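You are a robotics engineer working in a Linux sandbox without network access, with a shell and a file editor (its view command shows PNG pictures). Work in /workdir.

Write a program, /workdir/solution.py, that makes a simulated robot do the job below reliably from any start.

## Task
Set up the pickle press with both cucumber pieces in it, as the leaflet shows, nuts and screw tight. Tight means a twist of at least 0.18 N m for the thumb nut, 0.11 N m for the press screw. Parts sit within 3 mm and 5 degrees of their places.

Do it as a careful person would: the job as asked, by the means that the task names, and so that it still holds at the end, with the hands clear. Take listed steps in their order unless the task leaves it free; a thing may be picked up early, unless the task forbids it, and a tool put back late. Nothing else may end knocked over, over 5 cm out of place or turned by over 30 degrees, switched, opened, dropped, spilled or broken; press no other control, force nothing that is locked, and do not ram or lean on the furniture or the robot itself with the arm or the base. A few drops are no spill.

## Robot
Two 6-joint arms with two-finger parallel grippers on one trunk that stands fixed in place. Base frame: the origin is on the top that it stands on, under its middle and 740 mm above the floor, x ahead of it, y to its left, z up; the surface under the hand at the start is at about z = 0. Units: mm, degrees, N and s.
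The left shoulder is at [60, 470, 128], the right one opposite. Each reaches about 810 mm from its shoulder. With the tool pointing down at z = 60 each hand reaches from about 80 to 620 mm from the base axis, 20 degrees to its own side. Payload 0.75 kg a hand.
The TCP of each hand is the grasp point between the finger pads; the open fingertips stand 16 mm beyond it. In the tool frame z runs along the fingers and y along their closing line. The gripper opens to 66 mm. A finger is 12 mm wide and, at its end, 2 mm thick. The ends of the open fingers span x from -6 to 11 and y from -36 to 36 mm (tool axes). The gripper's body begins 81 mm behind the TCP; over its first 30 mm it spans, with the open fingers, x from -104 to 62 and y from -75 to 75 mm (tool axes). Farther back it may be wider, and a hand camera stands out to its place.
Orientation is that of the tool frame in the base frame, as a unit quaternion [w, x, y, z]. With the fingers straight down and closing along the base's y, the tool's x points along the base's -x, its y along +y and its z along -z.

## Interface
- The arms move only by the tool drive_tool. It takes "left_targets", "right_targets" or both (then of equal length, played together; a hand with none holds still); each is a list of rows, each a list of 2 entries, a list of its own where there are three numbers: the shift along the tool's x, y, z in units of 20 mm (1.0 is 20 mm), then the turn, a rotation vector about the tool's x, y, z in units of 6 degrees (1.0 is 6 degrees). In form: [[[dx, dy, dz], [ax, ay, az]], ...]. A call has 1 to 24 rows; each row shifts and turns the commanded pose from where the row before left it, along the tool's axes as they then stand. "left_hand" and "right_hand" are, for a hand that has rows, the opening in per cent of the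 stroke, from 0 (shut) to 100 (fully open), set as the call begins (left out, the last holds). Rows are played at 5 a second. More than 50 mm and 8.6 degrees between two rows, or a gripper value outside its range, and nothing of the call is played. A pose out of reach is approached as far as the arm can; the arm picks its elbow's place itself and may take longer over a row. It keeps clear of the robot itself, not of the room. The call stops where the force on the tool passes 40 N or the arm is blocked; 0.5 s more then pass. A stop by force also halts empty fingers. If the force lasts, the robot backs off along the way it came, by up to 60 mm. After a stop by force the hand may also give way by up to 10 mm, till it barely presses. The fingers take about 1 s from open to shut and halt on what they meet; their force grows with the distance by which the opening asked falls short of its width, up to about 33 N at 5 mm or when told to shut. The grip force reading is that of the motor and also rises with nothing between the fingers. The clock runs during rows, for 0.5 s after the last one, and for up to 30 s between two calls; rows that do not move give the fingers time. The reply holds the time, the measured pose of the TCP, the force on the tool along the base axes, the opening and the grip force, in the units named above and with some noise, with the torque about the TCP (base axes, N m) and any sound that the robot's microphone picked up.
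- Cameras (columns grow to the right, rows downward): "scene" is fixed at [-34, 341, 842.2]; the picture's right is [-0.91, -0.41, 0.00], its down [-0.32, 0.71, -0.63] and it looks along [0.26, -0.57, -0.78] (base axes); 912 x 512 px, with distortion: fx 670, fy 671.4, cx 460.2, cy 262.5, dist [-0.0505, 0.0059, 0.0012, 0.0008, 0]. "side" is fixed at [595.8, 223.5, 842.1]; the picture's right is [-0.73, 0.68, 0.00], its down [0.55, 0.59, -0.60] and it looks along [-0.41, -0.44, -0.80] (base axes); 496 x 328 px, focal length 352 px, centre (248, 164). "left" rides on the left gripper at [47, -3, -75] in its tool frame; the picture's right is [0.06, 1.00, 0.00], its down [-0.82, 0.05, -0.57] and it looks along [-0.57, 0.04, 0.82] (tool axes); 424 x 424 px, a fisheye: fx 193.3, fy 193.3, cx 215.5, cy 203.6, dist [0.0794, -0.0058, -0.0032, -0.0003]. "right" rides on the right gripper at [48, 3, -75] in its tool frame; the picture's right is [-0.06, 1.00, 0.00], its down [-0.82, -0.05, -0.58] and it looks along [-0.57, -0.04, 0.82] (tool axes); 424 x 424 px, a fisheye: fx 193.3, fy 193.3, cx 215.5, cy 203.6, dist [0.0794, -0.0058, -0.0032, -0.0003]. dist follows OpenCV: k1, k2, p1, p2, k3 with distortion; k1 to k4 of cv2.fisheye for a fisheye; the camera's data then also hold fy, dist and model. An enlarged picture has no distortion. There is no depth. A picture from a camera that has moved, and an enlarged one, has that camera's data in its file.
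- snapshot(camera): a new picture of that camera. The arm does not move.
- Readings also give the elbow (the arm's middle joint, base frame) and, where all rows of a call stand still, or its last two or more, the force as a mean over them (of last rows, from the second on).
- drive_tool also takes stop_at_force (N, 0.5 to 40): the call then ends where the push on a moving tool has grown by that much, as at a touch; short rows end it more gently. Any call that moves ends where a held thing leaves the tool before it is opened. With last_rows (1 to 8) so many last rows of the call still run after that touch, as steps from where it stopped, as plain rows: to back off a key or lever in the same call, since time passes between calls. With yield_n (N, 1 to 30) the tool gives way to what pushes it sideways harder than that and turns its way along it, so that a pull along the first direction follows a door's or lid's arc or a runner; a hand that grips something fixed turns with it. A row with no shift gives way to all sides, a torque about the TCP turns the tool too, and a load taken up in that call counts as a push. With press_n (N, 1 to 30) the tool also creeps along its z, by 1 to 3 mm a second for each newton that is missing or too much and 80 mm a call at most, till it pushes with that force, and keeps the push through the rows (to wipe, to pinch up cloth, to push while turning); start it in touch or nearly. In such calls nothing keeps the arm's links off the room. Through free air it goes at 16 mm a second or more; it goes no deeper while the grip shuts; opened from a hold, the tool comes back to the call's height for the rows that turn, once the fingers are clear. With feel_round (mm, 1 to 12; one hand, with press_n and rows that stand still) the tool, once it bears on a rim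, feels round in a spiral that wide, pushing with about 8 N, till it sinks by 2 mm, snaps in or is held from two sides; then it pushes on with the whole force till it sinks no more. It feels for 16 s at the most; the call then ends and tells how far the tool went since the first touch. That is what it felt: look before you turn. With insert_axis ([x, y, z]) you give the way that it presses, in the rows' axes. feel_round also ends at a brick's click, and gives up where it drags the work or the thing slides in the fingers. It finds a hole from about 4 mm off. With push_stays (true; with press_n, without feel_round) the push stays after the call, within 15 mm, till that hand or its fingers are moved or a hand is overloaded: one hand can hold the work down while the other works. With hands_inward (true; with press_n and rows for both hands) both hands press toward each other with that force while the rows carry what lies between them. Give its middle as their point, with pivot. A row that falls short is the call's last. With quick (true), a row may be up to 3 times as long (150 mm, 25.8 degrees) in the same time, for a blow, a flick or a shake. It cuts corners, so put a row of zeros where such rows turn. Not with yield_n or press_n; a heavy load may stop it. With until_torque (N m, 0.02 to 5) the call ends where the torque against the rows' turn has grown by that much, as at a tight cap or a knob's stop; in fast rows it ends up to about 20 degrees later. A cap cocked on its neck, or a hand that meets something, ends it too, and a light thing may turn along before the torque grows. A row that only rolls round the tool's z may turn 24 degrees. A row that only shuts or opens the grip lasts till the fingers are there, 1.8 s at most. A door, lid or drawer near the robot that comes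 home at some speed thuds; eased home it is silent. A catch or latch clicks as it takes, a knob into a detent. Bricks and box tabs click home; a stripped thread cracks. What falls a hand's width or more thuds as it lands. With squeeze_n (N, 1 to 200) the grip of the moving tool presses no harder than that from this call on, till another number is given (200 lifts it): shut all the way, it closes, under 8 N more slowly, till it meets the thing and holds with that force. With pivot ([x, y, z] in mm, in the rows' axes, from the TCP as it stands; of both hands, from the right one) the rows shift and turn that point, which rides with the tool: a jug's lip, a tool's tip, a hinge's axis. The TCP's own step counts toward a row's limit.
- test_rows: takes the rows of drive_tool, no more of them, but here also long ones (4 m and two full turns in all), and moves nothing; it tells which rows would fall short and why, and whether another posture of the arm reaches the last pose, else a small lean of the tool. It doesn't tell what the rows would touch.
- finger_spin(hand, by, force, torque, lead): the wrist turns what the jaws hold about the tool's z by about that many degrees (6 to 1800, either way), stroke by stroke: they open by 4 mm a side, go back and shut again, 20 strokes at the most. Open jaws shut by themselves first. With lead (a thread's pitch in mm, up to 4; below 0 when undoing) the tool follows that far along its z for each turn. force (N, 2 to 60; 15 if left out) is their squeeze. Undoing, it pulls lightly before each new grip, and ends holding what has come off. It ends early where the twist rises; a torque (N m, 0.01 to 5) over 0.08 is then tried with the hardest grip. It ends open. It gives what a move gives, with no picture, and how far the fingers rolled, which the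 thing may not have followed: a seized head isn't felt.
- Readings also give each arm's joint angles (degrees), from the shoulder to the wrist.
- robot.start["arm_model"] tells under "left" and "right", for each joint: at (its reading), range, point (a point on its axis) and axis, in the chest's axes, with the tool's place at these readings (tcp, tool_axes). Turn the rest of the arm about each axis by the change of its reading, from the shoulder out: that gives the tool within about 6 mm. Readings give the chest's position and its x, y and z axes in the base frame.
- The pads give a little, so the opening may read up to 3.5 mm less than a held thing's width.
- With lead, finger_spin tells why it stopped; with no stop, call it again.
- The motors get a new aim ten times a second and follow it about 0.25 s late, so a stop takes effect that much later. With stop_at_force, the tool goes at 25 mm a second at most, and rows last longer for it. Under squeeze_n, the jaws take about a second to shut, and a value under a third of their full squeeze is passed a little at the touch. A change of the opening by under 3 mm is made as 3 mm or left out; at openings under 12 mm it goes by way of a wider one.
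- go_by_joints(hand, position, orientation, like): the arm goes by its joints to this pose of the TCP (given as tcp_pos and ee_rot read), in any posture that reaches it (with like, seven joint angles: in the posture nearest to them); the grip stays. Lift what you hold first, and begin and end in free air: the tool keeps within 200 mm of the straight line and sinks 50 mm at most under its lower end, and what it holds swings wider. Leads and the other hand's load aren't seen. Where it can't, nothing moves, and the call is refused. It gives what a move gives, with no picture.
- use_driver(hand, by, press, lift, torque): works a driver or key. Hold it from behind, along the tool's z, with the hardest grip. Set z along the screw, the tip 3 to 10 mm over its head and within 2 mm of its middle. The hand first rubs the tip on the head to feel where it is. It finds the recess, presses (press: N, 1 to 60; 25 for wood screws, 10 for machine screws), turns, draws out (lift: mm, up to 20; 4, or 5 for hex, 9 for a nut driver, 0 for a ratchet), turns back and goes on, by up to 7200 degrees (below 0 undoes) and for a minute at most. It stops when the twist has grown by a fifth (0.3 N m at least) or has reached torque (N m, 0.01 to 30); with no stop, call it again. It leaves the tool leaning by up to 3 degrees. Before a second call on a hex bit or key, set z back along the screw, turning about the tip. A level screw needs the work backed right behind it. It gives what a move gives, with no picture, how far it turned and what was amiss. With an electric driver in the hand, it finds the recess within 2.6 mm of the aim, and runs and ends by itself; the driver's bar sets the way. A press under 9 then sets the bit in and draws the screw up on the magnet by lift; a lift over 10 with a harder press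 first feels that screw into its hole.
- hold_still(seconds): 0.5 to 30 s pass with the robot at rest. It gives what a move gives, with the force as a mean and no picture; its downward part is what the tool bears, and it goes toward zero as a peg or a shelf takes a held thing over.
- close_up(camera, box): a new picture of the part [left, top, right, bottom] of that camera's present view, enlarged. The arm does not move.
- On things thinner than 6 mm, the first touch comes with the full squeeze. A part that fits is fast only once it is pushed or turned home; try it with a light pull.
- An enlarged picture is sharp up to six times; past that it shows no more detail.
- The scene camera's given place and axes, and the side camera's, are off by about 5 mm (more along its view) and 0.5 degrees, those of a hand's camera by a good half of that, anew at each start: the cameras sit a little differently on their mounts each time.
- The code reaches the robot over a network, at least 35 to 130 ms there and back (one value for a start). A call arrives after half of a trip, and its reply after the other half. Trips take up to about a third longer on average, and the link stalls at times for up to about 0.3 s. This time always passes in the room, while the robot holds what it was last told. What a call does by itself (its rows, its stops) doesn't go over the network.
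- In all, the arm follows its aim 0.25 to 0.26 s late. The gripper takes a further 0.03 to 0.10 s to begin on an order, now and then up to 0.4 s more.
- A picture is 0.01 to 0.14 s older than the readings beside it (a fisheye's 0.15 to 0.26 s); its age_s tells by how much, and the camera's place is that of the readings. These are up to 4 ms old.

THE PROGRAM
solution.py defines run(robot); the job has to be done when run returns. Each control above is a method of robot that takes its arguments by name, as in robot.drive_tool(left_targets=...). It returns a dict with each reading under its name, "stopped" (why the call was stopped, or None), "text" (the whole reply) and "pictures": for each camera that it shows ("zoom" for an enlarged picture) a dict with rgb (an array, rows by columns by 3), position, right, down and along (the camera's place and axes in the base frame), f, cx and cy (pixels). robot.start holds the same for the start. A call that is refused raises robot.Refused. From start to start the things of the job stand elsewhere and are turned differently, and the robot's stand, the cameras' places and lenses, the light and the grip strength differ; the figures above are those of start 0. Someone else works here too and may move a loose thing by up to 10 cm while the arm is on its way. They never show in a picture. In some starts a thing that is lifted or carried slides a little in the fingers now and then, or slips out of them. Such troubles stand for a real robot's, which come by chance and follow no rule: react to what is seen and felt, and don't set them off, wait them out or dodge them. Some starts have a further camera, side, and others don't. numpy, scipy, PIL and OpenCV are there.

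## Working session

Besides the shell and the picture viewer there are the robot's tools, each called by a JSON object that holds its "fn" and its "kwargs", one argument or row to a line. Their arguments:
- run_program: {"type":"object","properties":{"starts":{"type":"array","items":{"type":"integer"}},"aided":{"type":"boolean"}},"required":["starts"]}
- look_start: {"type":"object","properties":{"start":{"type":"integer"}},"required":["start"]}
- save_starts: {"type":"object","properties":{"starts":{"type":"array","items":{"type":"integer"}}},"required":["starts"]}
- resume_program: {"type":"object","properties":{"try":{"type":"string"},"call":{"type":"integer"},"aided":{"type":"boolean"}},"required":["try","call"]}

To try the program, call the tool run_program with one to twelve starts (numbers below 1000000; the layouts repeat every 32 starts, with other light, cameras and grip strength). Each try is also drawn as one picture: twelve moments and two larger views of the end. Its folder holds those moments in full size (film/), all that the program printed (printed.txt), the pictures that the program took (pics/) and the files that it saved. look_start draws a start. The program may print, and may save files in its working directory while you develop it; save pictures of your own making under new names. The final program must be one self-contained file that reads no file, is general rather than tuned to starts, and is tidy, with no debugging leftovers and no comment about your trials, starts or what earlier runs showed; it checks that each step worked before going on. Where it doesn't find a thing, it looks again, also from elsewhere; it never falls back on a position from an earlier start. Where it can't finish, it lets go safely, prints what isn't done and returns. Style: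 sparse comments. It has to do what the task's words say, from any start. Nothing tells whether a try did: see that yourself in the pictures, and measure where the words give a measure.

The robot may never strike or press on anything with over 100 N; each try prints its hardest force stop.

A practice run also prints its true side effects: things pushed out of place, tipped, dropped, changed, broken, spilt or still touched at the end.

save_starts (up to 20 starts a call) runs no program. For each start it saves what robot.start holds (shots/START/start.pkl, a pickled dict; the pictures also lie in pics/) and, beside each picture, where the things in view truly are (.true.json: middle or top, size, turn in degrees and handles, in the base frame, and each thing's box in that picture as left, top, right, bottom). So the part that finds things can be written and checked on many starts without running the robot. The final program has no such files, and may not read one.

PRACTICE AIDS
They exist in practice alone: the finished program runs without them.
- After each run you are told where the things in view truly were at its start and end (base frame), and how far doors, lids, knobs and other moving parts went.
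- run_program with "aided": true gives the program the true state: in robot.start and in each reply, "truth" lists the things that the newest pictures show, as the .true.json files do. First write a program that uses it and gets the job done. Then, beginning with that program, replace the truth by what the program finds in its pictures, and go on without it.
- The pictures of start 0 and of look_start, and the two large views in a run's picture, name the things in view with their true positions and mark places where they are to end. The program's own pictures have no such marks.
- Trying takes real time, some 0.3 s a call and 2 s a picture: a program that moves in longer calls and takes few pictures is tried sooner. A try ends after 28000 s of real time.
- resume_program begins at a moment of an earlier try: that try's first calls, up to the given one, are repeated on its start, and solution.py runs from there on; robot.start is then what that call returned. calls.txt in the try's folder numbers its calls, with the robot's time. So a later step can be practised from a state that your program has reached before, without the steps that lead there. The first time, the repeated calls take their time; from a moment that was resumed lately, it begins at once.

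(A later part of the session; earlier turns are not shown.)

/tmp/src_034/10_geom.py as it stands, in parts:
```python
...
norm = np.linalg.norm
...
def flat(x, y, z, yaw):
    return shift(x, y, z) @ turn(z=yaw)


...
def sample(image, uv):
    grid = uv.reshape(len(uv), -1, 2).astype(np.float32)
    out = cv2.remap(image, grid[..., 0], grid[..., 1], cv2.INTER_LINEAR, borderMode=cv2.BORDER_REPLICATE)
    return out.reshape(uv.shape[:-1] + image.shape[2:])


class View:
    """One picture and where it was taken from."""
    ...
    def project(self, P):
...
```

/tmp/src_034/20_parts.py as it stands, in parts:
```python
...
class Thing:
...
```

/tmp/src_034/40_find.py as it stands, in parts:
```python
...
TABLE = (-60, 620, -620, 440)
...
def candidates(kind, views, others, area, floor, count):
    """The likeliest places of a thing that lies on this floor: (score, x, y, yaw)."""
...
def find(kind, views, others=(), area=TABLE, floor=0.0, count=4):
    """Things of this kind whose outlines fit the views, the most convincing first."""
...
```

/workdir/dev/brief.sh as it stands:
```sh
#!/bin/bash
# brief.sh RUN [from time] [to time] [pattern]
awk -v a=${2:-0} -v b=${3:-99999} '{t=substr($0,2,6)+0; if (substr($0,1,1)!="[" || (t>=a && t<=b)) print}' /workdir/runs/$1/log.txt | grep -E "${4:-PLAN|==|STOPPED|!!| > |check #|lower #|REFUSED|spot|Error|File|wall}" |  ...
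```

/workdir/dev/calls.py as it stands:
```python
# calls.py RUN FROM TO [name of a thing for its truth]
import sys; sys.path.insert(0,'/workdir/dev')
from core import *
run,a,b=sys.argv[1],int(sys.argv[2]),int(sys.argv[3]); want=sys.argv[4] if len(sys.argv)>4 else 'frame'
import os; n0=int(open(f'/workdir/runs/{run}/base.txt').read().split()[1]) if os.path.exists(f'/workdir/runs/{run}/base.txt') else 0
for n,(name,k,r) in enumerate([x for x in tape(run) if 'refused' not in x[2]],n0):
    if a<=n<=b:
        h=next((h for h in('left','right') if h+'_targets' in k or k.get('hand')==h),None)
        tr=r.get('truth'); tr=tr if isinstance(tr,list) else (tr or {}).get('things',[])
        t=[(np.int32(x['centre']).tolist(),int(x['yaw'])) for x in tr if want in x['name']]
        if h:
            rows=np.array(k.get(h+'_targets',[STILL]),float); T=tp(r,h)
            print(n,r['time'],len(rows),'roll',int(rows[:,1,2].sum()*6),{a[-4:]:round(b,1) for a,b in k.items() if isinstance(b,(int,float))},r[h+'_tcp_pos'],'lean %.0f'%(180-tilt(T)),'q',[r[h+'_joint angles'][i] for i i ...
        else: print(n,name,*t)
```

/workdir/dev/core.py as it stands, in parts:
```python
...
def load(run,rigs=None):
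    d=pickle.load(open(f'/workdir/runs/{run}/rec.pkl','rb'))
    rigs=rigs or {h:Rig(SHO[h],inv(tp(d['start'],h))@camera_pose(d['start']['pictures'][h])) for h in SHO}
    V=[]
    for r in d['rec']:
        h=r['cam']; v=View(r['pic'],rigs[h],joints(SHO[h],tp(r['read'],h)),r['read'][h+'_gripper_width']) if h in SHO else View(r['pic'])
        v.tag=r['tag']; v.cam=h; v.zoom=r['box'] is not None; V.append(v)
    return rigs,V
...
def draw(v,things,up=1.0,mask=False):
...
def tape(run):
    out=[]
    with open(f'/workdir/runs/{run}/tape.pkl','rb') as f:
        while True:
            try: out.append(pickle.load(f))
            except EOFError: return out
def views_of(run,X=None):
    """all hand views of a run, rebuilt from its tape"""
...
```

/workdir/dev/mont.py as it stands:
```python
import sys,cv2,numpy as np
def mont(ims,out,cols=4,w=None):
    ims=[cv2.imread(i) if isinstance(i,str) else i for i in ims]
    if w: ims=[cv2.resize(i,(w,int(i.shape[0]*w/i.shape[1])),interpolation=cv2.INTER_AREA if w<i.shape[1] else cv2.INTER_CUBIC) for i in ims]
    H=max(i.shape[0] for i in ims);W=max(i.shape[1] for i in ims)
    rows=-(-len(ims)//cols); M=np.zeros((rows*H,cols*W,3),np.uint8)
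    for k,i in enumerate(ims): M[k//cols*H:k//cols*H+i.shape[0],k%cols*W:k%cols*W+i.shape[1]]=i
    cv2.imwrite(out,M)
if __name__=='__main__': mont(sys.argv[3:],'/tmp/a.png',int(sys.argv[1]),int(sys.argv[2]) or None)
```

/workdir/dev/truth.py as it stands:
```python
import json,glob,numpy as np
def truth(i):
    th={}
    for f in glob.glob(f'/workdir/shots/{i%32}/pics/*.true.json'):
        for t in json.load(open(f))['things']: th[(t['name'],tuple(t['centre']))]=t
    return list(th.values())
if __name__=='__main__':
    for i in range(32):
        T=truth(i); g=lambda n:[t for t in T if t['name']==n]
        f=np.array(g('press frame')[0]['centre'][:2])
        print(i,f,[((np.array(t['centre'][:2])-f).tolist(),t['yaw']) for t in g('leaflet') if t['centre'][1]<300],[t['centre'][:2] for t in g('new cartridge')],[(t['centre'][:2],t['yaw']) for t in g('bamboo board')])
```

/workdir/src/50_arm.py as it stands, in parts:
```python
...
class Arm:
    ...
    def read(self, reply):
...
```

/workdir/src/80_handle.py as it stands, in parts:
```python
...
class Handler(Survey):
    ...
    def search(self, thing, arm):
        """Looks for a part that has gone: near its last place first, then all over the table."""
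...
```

```bash
cd /workdir && awk '/PLAN nut/{f=1} f' runs/035_start81/log.txt | grep -E "stroke|TIGHTEN|STOPPED|PLAN|FIND|check|refit #[0-9]+ \w+ nut" | sed 's/  */ /g; s/\[ /[/g; s/STOPPED drive_tool stopped in//; s/; the commanded.*//' | cut -c1-140 | head -50; grep -E "^\[ *10[0-9]" runs/035_start76/log.txt | cut -c1-150
```

```text
[314.0] PLAN nut [163.12 -99.67 -0.06] right final=True cost 0.1 lean 0 G [1. 1.73 21. ] goal [350.13 -33.36 114.63]
[319.1] refit #182 True nut [162.93 -99.62 -0.06] h4.0 t0.0 s0.99/79 TRUE [159.0, -99.0, 8.0] 132.0 0
[326.9]  row 5 (right hand): the held thing left the tool
[332.2] PLAN nut [238.05 -227.49 0. ] right final=True cost 0.1 lean 0 G [1. 1.73 21. ] goal [350.13 -33.36 114.63]
[337.7] refit #194 True nut [238.98 -231.12 -0. ] h-1.7 t0.0 s0.90/72 TRUE [238.0, -228.0, 8.0] -72.0 180
[348.1] PLAN nut [237.52 -231.11 -0. ] right final=True cost 0.3 lean 0 G [0.35 1.97 21. ] goal [347.47 -213.34 114.85]
[353.1] refit #204 True nut [237.46 -232.11 -0.01] h-1.3 t0.0 s0.94/75 TRUE [236.0, -229.0, 8.0] -76.0 180
[362.8] refit #211 True nut [365.08 -201.86 146.3 ] h-45.3 t19.0 s0.65/43 TRUE [365.0, -197.0, 157.0] -119.0 179
[382.0] refit #227 True nut [344.21 -215.52 109.49] h-45.7 t0.2 s0.65/52 TRUE [345.0, -210.0, 116.0] -114.0 180
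[382.0] check #227 [-2.54 -3.67 -3.19 -0.03 0.04 -0. ]
[389.8] refit #230 True nut [350.19 -211.98 108.62] h-0.0 t0.0 s0.80/32 TRUE [345.0, -210.0, 116.0] -114.0 180
[393.2] refit #233 True nut [351.29 -211.22 107.42] h-0.0 t0.0 s0.78/31 TRUE [345.0, -210.0, 116.0] -114.0 180
[401.1] stroke False [350.35 -211.35 130.86] q5 161 M -0.02 w 26.4 F [3.7 3.5 0.4]
[405.3] refit #237 True nut [351.96 -212.12 106.14] h-0.0 t0.0 s0.80/32 TRUE [347.0, -210.0, 116.0] -79.0 180
[409.1] refit #241 True nut [352.31 -211.79 106.02] h-0.0 t0.0 s0.82/33 TRUE [347.0, -210.0, 116.0] -79.0 180
[417.0] stroke False [349.87 -212.13 128.6 ] q5 161 M 0.01 w 26.4 F [0.3 0.7 -0.1]
[421.0] refit #245 True nut [351.74 -211.76 105.41] h-0.0 t0.0 s0.82/28 TRUE [347.0, -210.0, 116.0] -43.0 180
[424.0] refit #248 True nut [351.82 -211.79 105.46] h0.0 t0.0 s0.82/28 TRUE [347.0, -210.0, 116.0] -43.0 180
[437.1] FIND_FRAME #257 frame [349.56 -122.92 -0.34] h89.9 t0.2 s0.98/193 TRUE [346.0, -120.0, 62.0] -89.0 0
[437.1] refit #257 True nut [350.77 -212.78 105.37] h-45.1 t0.2 s0.91/58 TRUE [347.0, -210.0, 116.0] -43.0 180
[437.1] check #257 [1.52 -0.23 -0.73 0. -0.01 0. ]
[445.5] refit #260 True nut [351.03 -212.46 105.28] h0.0 t0.0 s0.88/29 TRUE [347.0, -210.0, 116.0] -43.0 180
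[449.2] refit #263 True nut [352.05 -211.66 105.9 ] h-0.0 t0.0 s0.91/31 TRUE [347.0, -210.0, 116.0] -43.0 180
[454.3] refit #268 True nut [351.93 -211.65 105.78] h-0.0 t0.0 s0.88/29 TRUE [347.0, -210.0, 116.0] -43.0 180
[462.3] stroke False [350.14 -212.26 128.66] q5 162 M -0.06 w 26.4 F [2.4 1.2 0.2]
[466.5] refit #273 True nut [352.15 -211.2 105.4 ] h-0.0 t0.0 s0.88/29 TRUE [347.0, -209.0, 116.0] -8.0 180
[469.1] refit #276 True nut [352.25 -211.31 105.74] h-0.0 t0.0 s0.91/30 TRUE [347.0, -209.0, 116.0] -8.0 180
[477.1] stroke False [349.85 -212.13 126.29] q5 162 M 0.01 w 26.4 F [2.6 1.7 0.6]
[481.1] refit #281 True nut [351.65 -211.67 105.32] h-0.0 t0.0 s0.91/29 TRUE [347.0, -210.0, 116.0] 29.0 180
[483.9] refit #284 True nut [351.72 -211.69 105.58] h-0.0 t0.0 s0.85/28 TRUE [347.0, -210.0, 116.0] 29.0 180
[491.9] stroke False [350.34 -212.76 127.36] q5 162 M 0.03 w 26.4 F [3.2 3.6 0.4]
[495.9] refit #289 True nut [352.15 -211.94 105.15] h-0.0 t0.0 s0.91/31 TRUE [348.0, -210.0, 116.0] 65.0 180
[498.7] refit #292 True nut [352.64 -211.82 105.71] h-0.0 t0.0 s0.85/28 TRUE [348.0, -210.0, 116.0] 65.0 180
[506.8] stroke False [350.05 -212.65 127.86] q5 162 M -0.01 w 26.4 F [1.5 2. 0.7]
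[510.8] refit #297 True nut [351.97 -212. 105.27] h-0.0 t0.0 s0.88/28 TRUE [347.0, -210.0, 116.0] 101.0 180
[517.5] stroke False [349.86 -212.45 127.97] q5 162 M 0.05 w 26.4 F [2.3 0.4 -0.1]
[521.7] refit #301 True nut [351.54 -211.92 105.07] h0.0 t0.0 s0.88/29 TRUE [347.0, -210.0, 116.0] 136.0 180
[528.7] stroke False [349.24 -213.27 127.75] q5 162 M 0.01 w 26.4 F [0.9 1.2 0.7]
[532.7] refit #305 True nut [351.47 -211.53 104.99] h-0.0 t0.0 s0.85/28 TRUE [347.0, -209.0, 116.0] 171.0 180
[540.7] stroke False [349.14 -212.86 128.16] q5 162 M 0.0 w 26.4 F [-0.4 -0.6 0.2]
[544.9] refit #310 True nut [350.99 -211.82 104.52] h0.0 t0.0 s0.85/28 TRUE [347.0, -209.0, 116.0] -153.0 180
[551.7] stroke False [349.02 -213.26 128.84] q5 162 M -0.01 w 26.4 F [0.3 -0.8 -0.4]
[556.0] refit #314 True nut [351.66 -211.61 104.53] h-0.0 t0.0 s0.82/28 TRUE [347.0, -209.0, 116.0] -117.0 180
[565.6] stroke False [350.64 -211.56 127.28] q5 162 M -0.01 w 26.4 F [2.4 0.7 0.4]
[569.7] refit #320 True nut [351.47 -212.25 104.56] h-0.0 t0.0 s0.94/31 TRUE [347.0, -210.0, 116.0] -79.0 180
[572.5] refit #323 True nut [351.79 -212.02 105.08] h-0.0 t0.0 s0.88/29 TRUE [347.0, -210.0, 116.0] -79.0 180
[580.5] stroke False [349.63 -212.45 127.56] q5 162 M 0.02 w 26.4 F [0.1 1.4 0.4]
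[583.1] refit #327 True nut [348.23 -214.08 104.71] h-0.0 t0.0 s0.74/25 TRUE [347.0, -210.0, 116.0] -44.0 180
[606.4] TIGHTEN #354 False q5 61 M 0.04 lag -0.39 w 26.9
[609.6] refit #356 True nut [350.75 -212.42 104.5 ] h0.0 t0.0 s0.81/29 TRUE [348.0, -210.0, 116.0] -102.0 180
[ 109.5] == checkpoint survey call 49
[ 109.5] Traceback (most recent call last):
[ 109.5] wall 207
```

```bash
cd /workdir && bash dev/brief.sh 035_start84 120 330 "PLAN|STOPPED|check|lower|spot|FIND|!!| > " | cut -c1-170; bash dev/brief.sh 035_start79 320 420 "PLAN|STOPPED|check|lower|spot|FIND|!!| > |picked|inspect" | cut -c1-170
```

```text
[137.4] FIND_FRAME #62 frame [364.99 -54.96 -0.23] h104.5 t0.2 s0.88/214 TRUE [364.0, -55.0, 62.0] -75.0 0
[162.0] lower #77 [-0.13 0.37 0.62 1.78 0.46 0.16] F [-3. 6.7 6.9]
[166.7] check #82 [0.15 -1.28 0.54 -0.27 -0.14 0.09]
[167.8] == checkpoint seat_dish call 83
[167.8] PLAN cucumber [185.53 298.2 14.86] left final=True cost 6.0 lean 0 G [-9. 0. -25.] goal [382.01 -51.43 45.47]
[201.6] lower #102 [0.96 -0.69 -2.29 0.59 0.61 -0.19] F [1.4 -0.8 4. ]
[204.4] PLAN cucumber [355. 225. 15.] left final=True cost 5.4 lean 0 G [-9. 0. -25.] goal [381.12 -51.6 45.16]
[232.5] lower #122 [-1.68 1.79 -3.38 0.7 0.4 -0.01] F [5.5 -10.9 -0.7]
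[237.0] check #127 [0.42 1.78 -7.15 3.9 1.11 1.45]
[237.0] PLAN cucumber [119.31 59.63 14.53] right final=True cost 1.7 lean 0 G [-9. 0. -0.] goal [348.85 -60.28 46.03]
[272.0] lower #145 [-0.71 1.96 5.27 0.68 -0.17 0.21] F [0.4 2.2 17.7]
[278.0] check #150 [-9.29 2.11 -3.93 -0.76 -0.52 0.35]
[279.2] == checkpoint load_cucumbers call 151
[279.2] PLAN lid [424.01 -342.66 0.23] right final=True cost 1.4 lean 0 G [1.53 -1.29 28. ] goal [365.99 -55.16 55.06]
[316.8] lower #174 [0.57 1.67 1.64 0.04 0.05 -0.34] F [-3.5 -6.3 3.5]
[322.3] check #179 [0.54 1.61 -0.02 0.15 -0. -0.26]
[323.4] == checkpoint lay_lid call 180
[323.4] !! plan Failed no hand can bring the yoke to its place 1259
[325.3] picked #191 w 26.0 off [-0.19 -0.06 -0.13 0.15 -0.17 -0.1 ]
[328.8] STOPPED drive_tool stopped in row 6 (left hand): the held thing left the tool; the commanded pose is now the measured one
[334.2] spot #197 True nut [249.22 -50.73 -0. ] h-0.0 t0.0 s1.00/80 TRUE [252.0, -56.0, 8.0] -69.0 180
[334.2] !! inspect Retry 1383
[334.2] PLAN nut [249.22 -50.73 -0. ] right final=True cost 1.4 lean 0 G [-2. 0. 21.] goal [346.06 -155.09 114.66]
[352.3] picked #205 w 26.4 off [0.97 0.03 -0.41 -0.04 0.26 0.3 ]
[360.3] inspect #210 w 26.4 off [-0.15 -0.09 6.3 1.17 18.71 0.06] nut [358.79 -139.54 137.34] h-133.4 t18.6 s0.69/45 TRUE [358.0, -145.0, 152.0] 160.0 179
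[367.2] lower #215 [-0.75 -0.85 0.59 -1.59 1.45 0.13] F [-4.1 -3.8 7.3]
[374.8] spot #222 False nut [344.93 -155.72 115.48] h-133.8 t2.0 s0.69/45 TRUE [167.0, -330.0, 13.0] -146.0 90
[378.8] spot #224 False nut [344.93 -155.72 115.48] h-133.8 t2.0 s0.69/45 TRUE [167.0, -330.0, 13.0] -146.0 90
[385.1] spot #227 False nut [344.93 -155.72 115.48] h-133.8 t2.0 s0.69/45 TRUE [167.0, -330.0, 13.0] -146.0 90
[401.1] spot #237 False nut [344.93 -155.72 115.48] h-133.8 t2.0 s0.69/45 TRUE [167.0, -330.0, 13.0] -146.0 90
[418.8] spot #248 False nut [344.93 -155.72 115.48] h-133.8 t2.0 s0.69/45 TRUE [167.0, -330.0, 13.0] -146.0 90
[418.8] !! check Failed the nut was not found 1321
 if norm(self.check(arm, thing, place, ON_THREAD)[:2]) > 6 or self.height(thing) < -6:
 File "solution.py", line 1520, in check
```

```bash
cd /workdir && python3 dev/calls.py 035_start81 183 191 "thumb nut" | grep -v snapshot | sed 's/  */ /g' | cut -c1-190; python3 dev/calls.py 035_start79 189 195 "thumb nut" | grep -v snapshot | sed 's/  */ /g' | cut -c1-190; cat > /tmp/f.py <<'E'
import sys; sys.path.insert(0,'/workdir/dev')
from core import *
ims=[]
for run,ns in (('035_start81',[182,194,211,227]),('035_start79',[187,201,210,237])):
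    arms,V=views_of(run)
    for n in ns:
        c=[v for v in V if v.zoom and v.n<=n+1]; v=c[-1] if n!=237 else [v for v in V if v.n==227][0]; print(v.n); ims.append(draw(v,[]))
mont(ims,'/tmp/a.png',4,400)
E
python3 /tmp/f.py
```

```text
183 320.7 3 roll 0 {'hand': 69.7} [159.0, -96.5, 36.9] lean 1 q [15.3, 108.2, 12.7] w 46.1 F [0.2, 0.4, 2.4] ([218, -2, 8], -7) ([159, -99, 8], 132)
184 322.1 4 roll 0 {} [159.3, -96.5, 22.3] lean 1 q [16.8, 109.1, 12.7] w 46.1 F [-0.6, 1.6, 2.4] ([218, -2, 8], -7) ([159, -99, 8], 132)
185 323.5 2 roll 0 {'ze_n': 200, 'hand': 0.0} [159.9, -96.7, 21.6] lean 1 q [16.8, 109.3, 12.9] w 26.0 F [-0.6, 1.6, 12.7] ([218, -2, 8], -7) ([160, -99, 8], 133)
186 324.8 3 roll 0 {} [160.3, -97.1, 31.0] lean 1 q [15.5, 109.1, 12.8] w 26.0 F [0.9, -0.8, -3.6] ([218, -2, 8], -7) ([160, -99, 17], 133)
187 326.9 18 roll 5 {} [162.3, -97.4, 151.5] lean 2 q [6.1, 97.2, 12.5] w 0.0 F [0.7, -0.3, -0.2] ([218, -2, 8], -7) ([238, -228, 8], -72)
188 328.7 2 roll 0 {'hand': 100.0} [162.4, -97.4, 151.5] lean 2 q [6.1, 97.1, 12.4] w 65.6 F [-0.2, -1.2, -0.1] ([218, -2, 8], -7) ([238, -228, 8], -72)
189 329.5 1 roll 0 {} [162.7, -97.1, 151.3] lean 2 q [6.1, 97.2, 12.4] w 65.6 F [0.5, 4.7, 1.5] ([218, -2, 8], -7) ([238, -228, 8], -72)
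190 332.2 10 roll -9 {'hand': 100.0} [171.0, -65.6, 242.2] lean 2 q [11.5, 72.5, 3.2] w 65.6 F [-1.1, -4.6, -2.5] ([218, -2, 8], -7) ([238, -228, 8], -72)
189 322.5 3 roll 0 {} [159.2, -78.7, 39.7] lean 3 q [44.4, 57.4, 11.0] w 45.6 F [-0.5, 4.3, 1.2] ([168, -66, 8], -74) ([99, -282, 8], 149)
190 323.9 4 roll 0 {} [158.7, -77.6, 24.5] lean 3 q [45.1, 59.1, 11.0] w 45.6 F [0.2, -1.5, 2.1] ([168, -66, 8], -74) ([99, -282, 8], 149)
191 325.3 2 roll 0 {'ze_n': 200, 'hand': 0.0} [158.4, -77.6, 24.2] lean 3 q [45.1, 59.1, 10.7] w 26.0 F [0.6, 0.9, 5.9] ([168, -65, 8], -73) ([99, -282, 8], 149)
192 326.7 4 roll 0 {} [158.8, -78.9, 36.8] lean 3 q [44.7, 57.5, 10.7] w 26.0 F [-0.1, 0.9, -3.5] ([169, -67, 20], -72) ([99, -282, 8], 149)
193 328.8 17 roll -8 {} [157.0, -74.7, 165.3] lean 4 q [42.6, 36.7, 10.7] w 0.0 F [0.9, -7.2, 2.8] ([252, -56, 8], -69) ([99, -282, 8], 149)
194 330.6 2 roll 0 {'hand': 100.0} [156.9, -74.3, 169.5] lean 4 q [42.5, 36.0, 10.7] w 66.0 F [-0.6, -0.9, -0.2] ([252, -56, 8], -69) ([99, -282, 8], 149)
195 331.4 1 roll 0 {} [157.0, -74.1, 172.2] lean 4 q [42.4, 35.6, 10.7] w 66.0 F [-0.5, 6.3, -2.5] ([252, -56, 8], -69) ([99, -282, 8], 149)
182
194
212
227
186
202
211
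227
```

View /tmp/a.png

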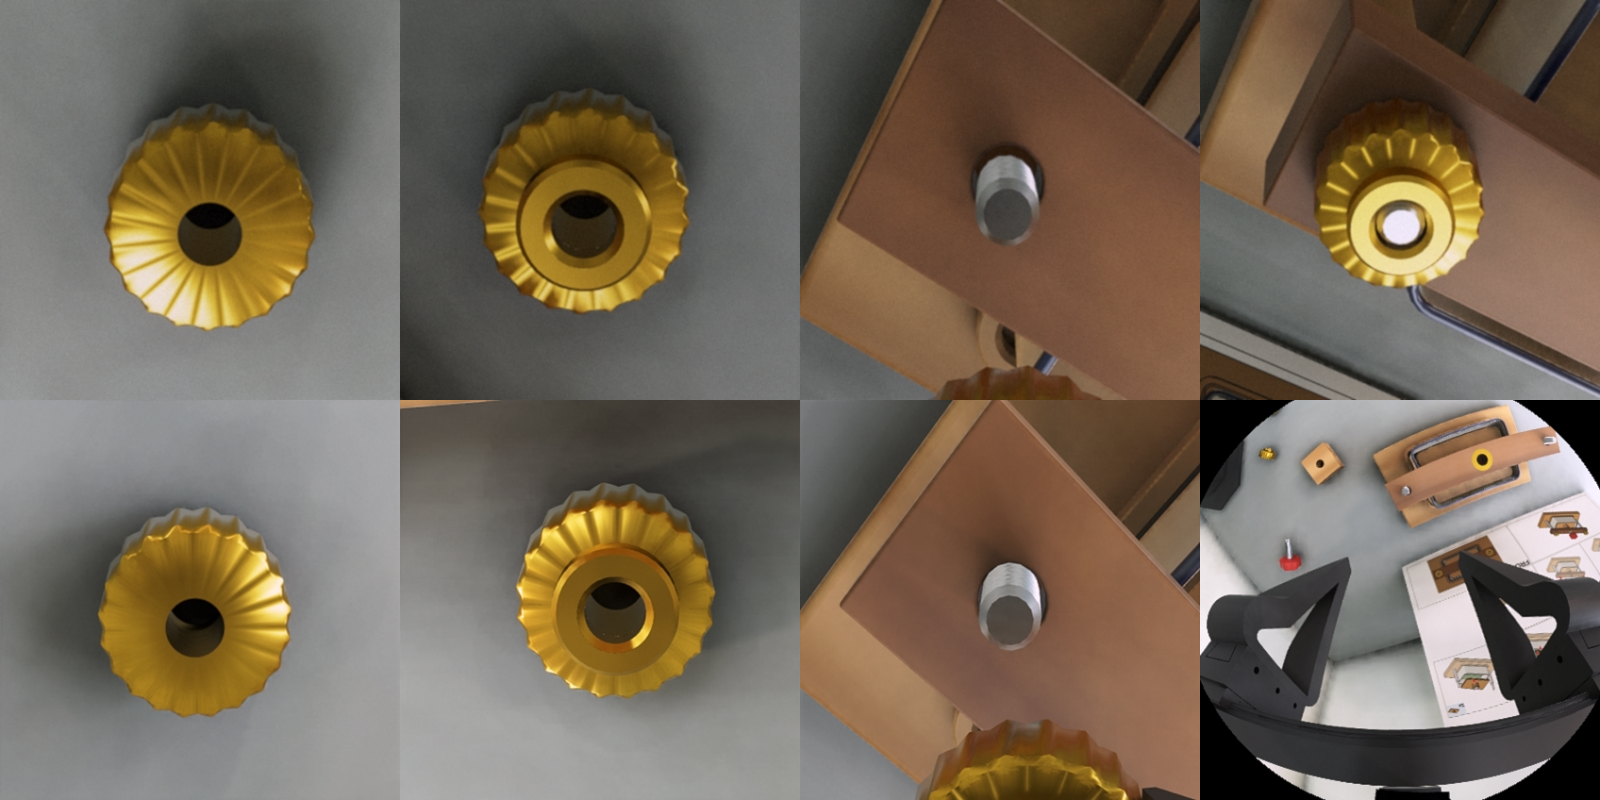

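```bash
cd /workdir && for r in $(cd runs; ls -d 03[245]_*); do awk -v r=$r '/PLAN/{p=$0; sub(/.*PLAN /,"",p); split(p,a," "); k=a[1]; st=0} /picked/{st=1} /lower #/{st=2} /held thing left/{ if(st==1) print r, k, $0} /!! inspect/{print r,k,"lose"}' runs/$r/log.txt; done | sed 's/STOPPED drive_tool stopped in//; s/: the held.*//' | tr '\n' ';'; echo; for r in $(cd runs; ls -d 03[245]_*); do grep "inspect #" runs/$r/log.txt | python3 -c "
import sys,re,numpy as np
for l in sys.stdin:
    m=re.search(r'#(\d+) w (\S+) off \[([^\]]*)\] (\w+)',l); o=np.array(m[3].split(),float)
    if (np.linalg.norm(o[:3])>5 or np.linalg.norm(o[3:])>7) and m[4]!='screw': print('$r'[-2:],m[1],m[4],o.round(0).astype(int),end='; ')
"; done | sed 's/  */ /g'
```

```text
034_start69 yoke [ 329.6]  row 6 (right hand);034_start69 yoke lose;035_start79 nut [ 328.8]  row 6 (left hand);035_start79 nut lose;035_start81 nut [ 326.9]  row 5 (right hand);035_start81 nut lose;035_start81 nut lose;035_start83 lid [ 237.7]  row 5 (right hand);035_start83 lid lose;
66 116 cucumber [-4 1 7 1 4 0]; 66 257 nut [-4 0 -4 0 0 0]; 69 61 dish [5 0 4 0 2 0]; 69 92 cucumber [ 0 0 9 -1 -5 0]; 70 87 cucumber [-8 0 8 0 -1 0]; 70 126 cucumber [-6 -1 6 1 -3 0]; 70 708 nut [ 1 -2 3 0 9 0]; 72 61 dish [15 0 6 1 23 0]; 72 84 cucumber [-1 0 6 -2 -3 0]; 72 103 cucumber [-9 0 8 0 2 0]; 74 403 nut [-1 0 4 -3 14 1]; 78 65 dish [ 9 0 5 0 16 0]; 79 82 dish [ 7 -1 9 1 5 0]; 79 128 cucumber [-4 0 8 -3 -3 -1]; 79 210 nut [ 0 0 6 1 19 0]; 81 211 nut [ 0 0 2 2 20 0]; 82 90 cucumber [ 3 0 5 0 -2 0]; 84 59 dish [2 0 9 0 1 0]; 84 68 dish [2 0 9 1 0 0]; 84 95 cucumber [-1 1 4 -1 -7 0]; 84 99 cucumber [-1 1 3 -1 -7 0]; 85 62 dish [10 0 2 0 18 0]; 85 85 cucumber [-3 0 4 0 -4 0]; 85 312 nut [-1 0 -5 0 0 0]; 
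```

```bash
cd /workdir && grep -A3 "held thing left" runs/035_start83/log.txt | head -5 | cut -c1-160; grep -B3 -A3 "held thing left" runs/034_start69/log.txt | head -8| cut -c1-160; python3 - <<'E'
import sys; sys.path.insert(0,'/workdir/dev')
from core import *
for run,kind in (('035_start83','lid'),('034_start69','yoke'),('035_start81','nut'),('035_start79','nut')):
    T=[x for x in tape(run) if 'refused' not in x[2]]
    n=next(i for i,x in enumerate(T) if 'held thing' in (x[2].get('stopped') or ''))
    for i in range(n-3,n+3):
        r=T[i][2]; tr=r.get('truth'); tr=tr if isinstance(tr,list) else (tr or {}).get('things',[])
        h='left' if 'left_targets' in T[n][1] else 'right'
        print(run[-2:],i,r.get('time'),r.get(h+'_tcp_pos'),r.get(h+'_gripper_width'),r.get(h+'_finger_force'),[(x['centre'],x['yaw'],x['tilt']) for x in tr if kind in x['name']][:2],[l for l in r['text'].splitlines() if 'sound' in l or 'thud' in l or 'heard' in l])
E
```

```text
[ 237.7] STOPPED drive_tool stopped in row 5 (right hand): the held thing left the tool; the commanded pose is now the measured one
[ 243.3]   spot #132 True lid [ 378.08 -285.39    0.13] h102.6 t0.0 s0.98/204 TRUE [385.0, -282.0, 15.0] 103.0 0
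[ 243.3] !! inspect Retry  1383
[ 243.3] PLAN lid [ 378.08 -285.39    0.13] right final=True cost 0.4 lean 0 G [ 1.53 -1.29 28.  ] goal [340.44 -71.72  56.75]
[ 320.4]   refit #172 True yoke [ 244.82 -107.62    0.21] h77.7 t0.2 s1.00/350 TRUE [243.0, -107.0, 8.0] -102.0 0
[ 323.1]   settle [ 1.96 -1.83 -1.17] -> [ 1.09 -0.86  0.65  0.17 -0.05  0.09] 1 True
[ 325.9]   picked #176 w 33.1 off [ 0.45 -0.1  -0.74  0.08 -0.2  -0.22]
[ 329.6] STOPPED drive_tool stopped in row 6 (right hand): the held thing left the tool; the commanded pose is now the measured one
[ 334.8]   spot #182 True yoke [241.66 -94.56   0.03] h78.1 t0.0 s1.00/350 TRUE [240.0, -94.0, 8.0] -102.0 0
[ 334.8] !! inspect Retry  1388
[ 334.8] PLAN yoke [241.66 -94.56   0.03] right final=True cost 0.7 lean 0 G [20.  0. 19.] goal [ 397.21 -121.07   92.01]
83 125 232.8 [384.9, -274.7, 29.0] 45.6 0.0 [([385.0, -280.0, 15.0], 96.0, 0)] []
83 126 234.2 [384.5, -275.1, 27.5] 28.5 26.9 [([385.0, -280.0, 15.0], 96.0, 0)] []
83 127 235.6 [384.9, -274.7, 41.1] 28.5 26.9 [([386.0, -279.0, 28.0], 96.0, 1)] []
83 128 237.7 [384.8, -274.2, 150.9] 0.0 21.3 [([385.0, -282.0, 15.0], 103.0, 0)] []
83 129 239.5 [384.6, -273.6, 150.7] 65.9 0.0 [([385.0, -282.0, 15.0], 103.0, 0)] []
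83 130 240.3 [384.4, -273.3, 150.7] 65.9 0.1 [([385.0, -282.0, 15.0], 103.0, 0)] []
69 175 324.5 [247.4, -88.3, 20.8] 51.8 0.2 [([243.0, -107.0, 8.0], -102.0, 0)] []
69 176 325.9 [248.0, -89.1, 19.4] 33.1 24.9 [([243.0, -107.0, 8.0], -102.0, 0)] []
69 177 327.3 [250.2, -86.0, 28.5] 33.1 25.1 [([245.0, -104.0, 17.0], -102.0, 0)] []
69 178 329.6 [252.3, -82.7, 163.7] 0.0 17.8 [([240.0, -94.0, 8.0], -102.0, 0)] []
69 179 331.4 [252.4, -82.8, 163.7] 65.9 0.0 [([240.0, -94.0, 8.0], -102.0, 0)] []
69 180 332.2 [252.5, -82.8, 163.8] 65.9 0.1 [([240.0, -94.0, 8.0], -102.0, 0)] []
81 184 322.1 [159.3, -96.5, 22.3] 46.1 0.0 [([218.0, -2.0, 8.0], -7.0, 0), ([159.0, -99.0, 8.0], 132.0, 0)] []
81 185 323.5 [159.9, -96.7, 21.6] 26.0 33.3 [([218.0, -2.0, 8.0], -7.0, 0), ([160.0, -99.0, 8.0], 133.0, 0)] []
81 186 324.8 [160.3, -97.1, 31.0] 26.0 32.6 [([218.0, -2.0, 8.0], -7.0, 0), ([160.0, -99.0, 17.0], 133.0, 0)] []
81 187 326.9 [162.3, -97.4, 151.5] 0.0 25.1 [([218.0, -2.0, 8.0], -7.0, 0), ([238.0, -228.0, 8.0], -72.0, 180)] []
81 188 328.7 [162.4, -97.4, 151.5] 65.6 0.0 [([218.0, -2.0, 8.0], -7.0, 0), ([238.0, -228.0, 8.0], -72.0, 180)] []
81 189 329.5 [162.7, -97.1, 151.3] 65.6 0.2 [([218.0, -2.0, 8.0], -7.0, 0), ([238.0, -228.0, 8.0], -72.0, 180)] []
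79 190 323.9 [158.7, -77.6, 24.5] 45.6 0.1 [([168.0, -66.0, 8.0], -74.0, 0), ([99.0, -282.0, 8.0], 149.0, 0)] []
79 191 325.3 [158.4, -77.6, 24.2] 26.0 32.4 [([168.0, -65.0, 8.0], -73.0, 0), ([99.0, -282.0, 8.0], 149.0, 0)] []
79 192 326.7 [158.8, -78.9, 36.8] 26.0 32.1 [([169.0, -67.0, 20.0], -72.0, 0), ([99.0, -282.0, 8.0], 149.0, 0)] []
79 193 328.8 [157.0, -74.7, 165.3] 0.0 25.0 [([252.0, -56.0, 8.0], -69.0, 180), ([99.0, -282.0, 8.0], 149.0, 0)] []
79 194 330.6 [156.9, -74.3, 169.5] 66.0 0.1 [([252.0, -56.0, 8.0], -69.0, 180), ([99.0, -282.0, 8.0], 149.0, 0)] []
79 195 331.4 [157.0, -74.1, 172.2] 66.0 0.1 [([252.0, -56.0, 8.0], -69.0, 180), ([99.0, -282.0, 8.0], 149.0, 0)] []
```

```bash
cd /workdir && cat > /tmp/f.py <<'E'
import sys,re; sys.path.insert(0,'/workdir/dev')
from core import *
data=[]
for run in sorted(r.split('/')[-1] for r in glob.glob('/workdir/runs/03[245]_*')):
    try: arms,V=views_of(run)
    except Exception as e: continue
    L=open(f'/workdir/runs/{run}/log.txt').read(); got=set()
    for m in re.finditer(r'refit #(\d+) True nut \[([^\]]*)\] h\S+ t(\S+) s(\S+) TRUE \[[^\]]*\] \S+ (\d+)',L):
        n=int(m[1]); v=[v for v in V if v.n==n and v.zoom]
        if v and n not in got and v[0].width>60:
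            got.add(n); v=v[0]; v.rig=None; v.read=v.T.copy(); v.rgb=np.uint8(np.clip(v.rgb,0,255))
            data.append((run,n,vars(v),np.array(m[2].split(),float),int(m[5])))
pickle.dump(data,open('/workdir/dev/nutviews.pkl','wb')); print(len(data),sum(d[4]>90 for d in data))
E
python3 /tmp/f.py; cat > /tmp/g.py <<'E'
import sys,re; sys.path.insert(0,'/workdir/dev')
from core import *
data=pickle.load(open('/workdir/dev/nutviews.pkl','rb')); out=[]; ims=[]
for run,n,d,p,t in data:
    v=View.__new__(View); vars(v).update(d); v.rgb=np.float32(v.rgb)
    r,a=np.mgrid[6.3:10.5:0.3,0:2*np.pi:0.3/8.4]
    pol=sample(v.rgb,v.project(p+np.dstack([r*np.cos(a),r*np.sin(a),0*r+16])))
    ratio=np.abs(np.diff(pol,axis=0)).mean()/np.abs(np.diff(pol,axis=1)).mean()
    out.append((t>90,p[2]>50,round(float(ratio),2)))
    if t>90 and len(ims)<4:
        x,y=np.mgrid[-18:18:0.1,-18:18:0.1]; im=np.uint8(sample(v.rgb,v.project(p+np.dstack([x,y,0*x+16]))))[...,::-1].copy()
        for rr in (5,10,15): cv2.circle(im,(180,180),rr*10,(255,0,255),1)
        ims.append(im); print(run,n,(v.origin-p).round())
for k in itertools.product((False,True),repeat=2): print(k,np.sort([o[2] for o in out if o[:2]==k]))
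mont(ims,'/tmp/a.png',4,360)
E
python3 /tmp/g.py
```

```text
108 7
035_start79 202 [ 43.  -4. 152.]
035_start81 194 [-27. -38. 143.]
035_start81 204 [-18. -41. 146.]
035_start81 227 [-66. -46. 155.]
(False, False) [0.23 0.25 0.26 0.27 0.27 0.28 0.28 0.28 0.3  0.32 0.32 0.32 0.32 0.33 0.33 0.34 0.34 0.34 0.34 0.35 0.36 0.37 0.37 0.37 0.41 0.43 0.43 0.47 0.51 0.53 0.56 0.58 0.6
 0.68 0.69 0.71 0.74 0.76 0.81 0.87]
(False, True) [0.18 0.19 0.2  0.2  0.2  0.2  0.21 0.22 0.24 0.24 0.25 0.25 0.25 0.25 0.26 0.26 0.27 0.28 0.28 0.28 0.28 0.28 0.29 0.31 0.31 0.31 0.32 0.32 0.32 0.33 0.33 0.34 0.35
 0.35 0.36 0.37 0.37 0.38 0.38 0.38 0.39 0.4  0.4  0.41 0.42 0.44 0.47 0.47 0.48 0.55 0.57 0.57 0.59 0.64 0.73 0.83 0.85 0.92 0.93 1.02 1.05]
(True, False) [1.94 2.3  2.48]
(True, True) [1.7  2.16 2.27 2.45]
```

View /tmp/a.png

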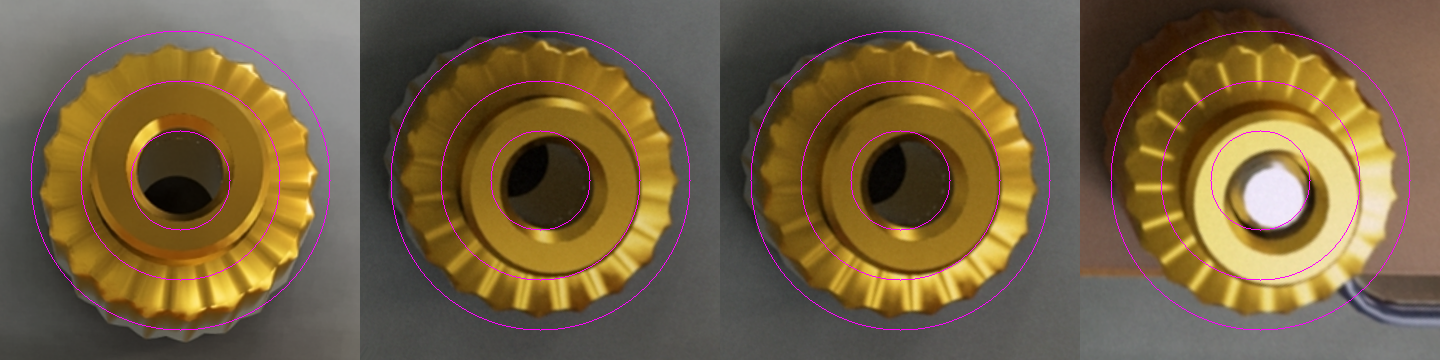

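```bash
cd /workdir && grep -E "^\[ *10[0-9]" runs/035_start76/log.txt | head -0; head -14 runs/035_start76/log.txt | cut -c1-150; cat > /tmp/f.py <<'E'
import sys,re; sys.path.insert(0,'/workdir/dev')
from core import *
arms,V=views_of('035_start76')
d=Thing('dish',flat(480,190,0,110))
L=[v for v in V if v.cam=='left']
print(candidates('dish',V,(),TABLE,0,4))
for t in find('dish',V): print(t.p,t.support,t.seen,t.score)
mont([draw(v,[d]) for v in L[:8]],'/tmp/a.png',4,400)
E
python3 /tmp/f.py
```

```text
[  95.3] right [ 0.09  0.19 -0.39  2.97 -3.26  1.14 -0.13 -1.25  3.47 -1.71 -3.67  0.45 -0.16  0.03]
[  95.3] left [ 2.45 -0.54  0.37 -2.88  2.64 -0.8   0.31 -0.42  2.02 -2.86  1.01  0.01 -0.15 -0.02]
[  95.3] frame [ 400.55 -111.6     0.22] h91.4 t0.1 s0.88/3544 0.0
[  95.3] cucumber [150.3   38.49  15.42] h50.6 t90.8 s0.80/742 TRUE [149.0, 36.0, 15.0] 49.0 0 0.89
[  95.3] cucumber [332.44 116.72  20.83] h98.5 t93.4 s0.82/948 TRUE [333.0, 109.0, 21.0] -83.0 1 0.79
[  95.3] board [331.18  71.03  -0.15] h86.5 t0.1 s0.98/338 0.89
[  95.3] screw [141.64 -89.83  21.19] h-165.1 t89.1 s0.82/172 TRUE [158.0, -88.0, 21.0] 14.0 90 0.83
[  95.3] yoke [ 275.36 -134.3     0.13] h80.6 t0.1 s0.89/2648 TRUE [270.0, -140.0, 8.0] -101.0 0 0.9
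[  95.3] lid [ 436.44 -458.33    0.38] h155.6 t0.2 s0.92/759 TRUE [423.0, -467.0, 15.0] 155.0 0 0.92
[  95.3] stand [ 309.6  -291.86    0.04] h1.5 t0.0 s0.97/622 TRUE [300.0, -298.0, 11.0] -90.0 0 0.83
[  95.3] nut [ 196.7  -321.68   -0.24] h-9.9 t0.0 s0.97/155 TRUE [187.0, -326.0, 8.0] -158.0 0 0.9
[  95.3] nut [ 203.13 -462.06   -0.02] h-0.0 t0.0 s0.77/112 TRUE [190.0, -467.0, 8.0] 66.0 0 0.97
[  95.3] cartridge [328.36 306.23   0.09] h2.3 t0.0 s0.89/86 TRUE [335.0, 300.0, 38.0] 90.0 0 0.78
[ 109.5] == checkpoint survey call 49
[]
```

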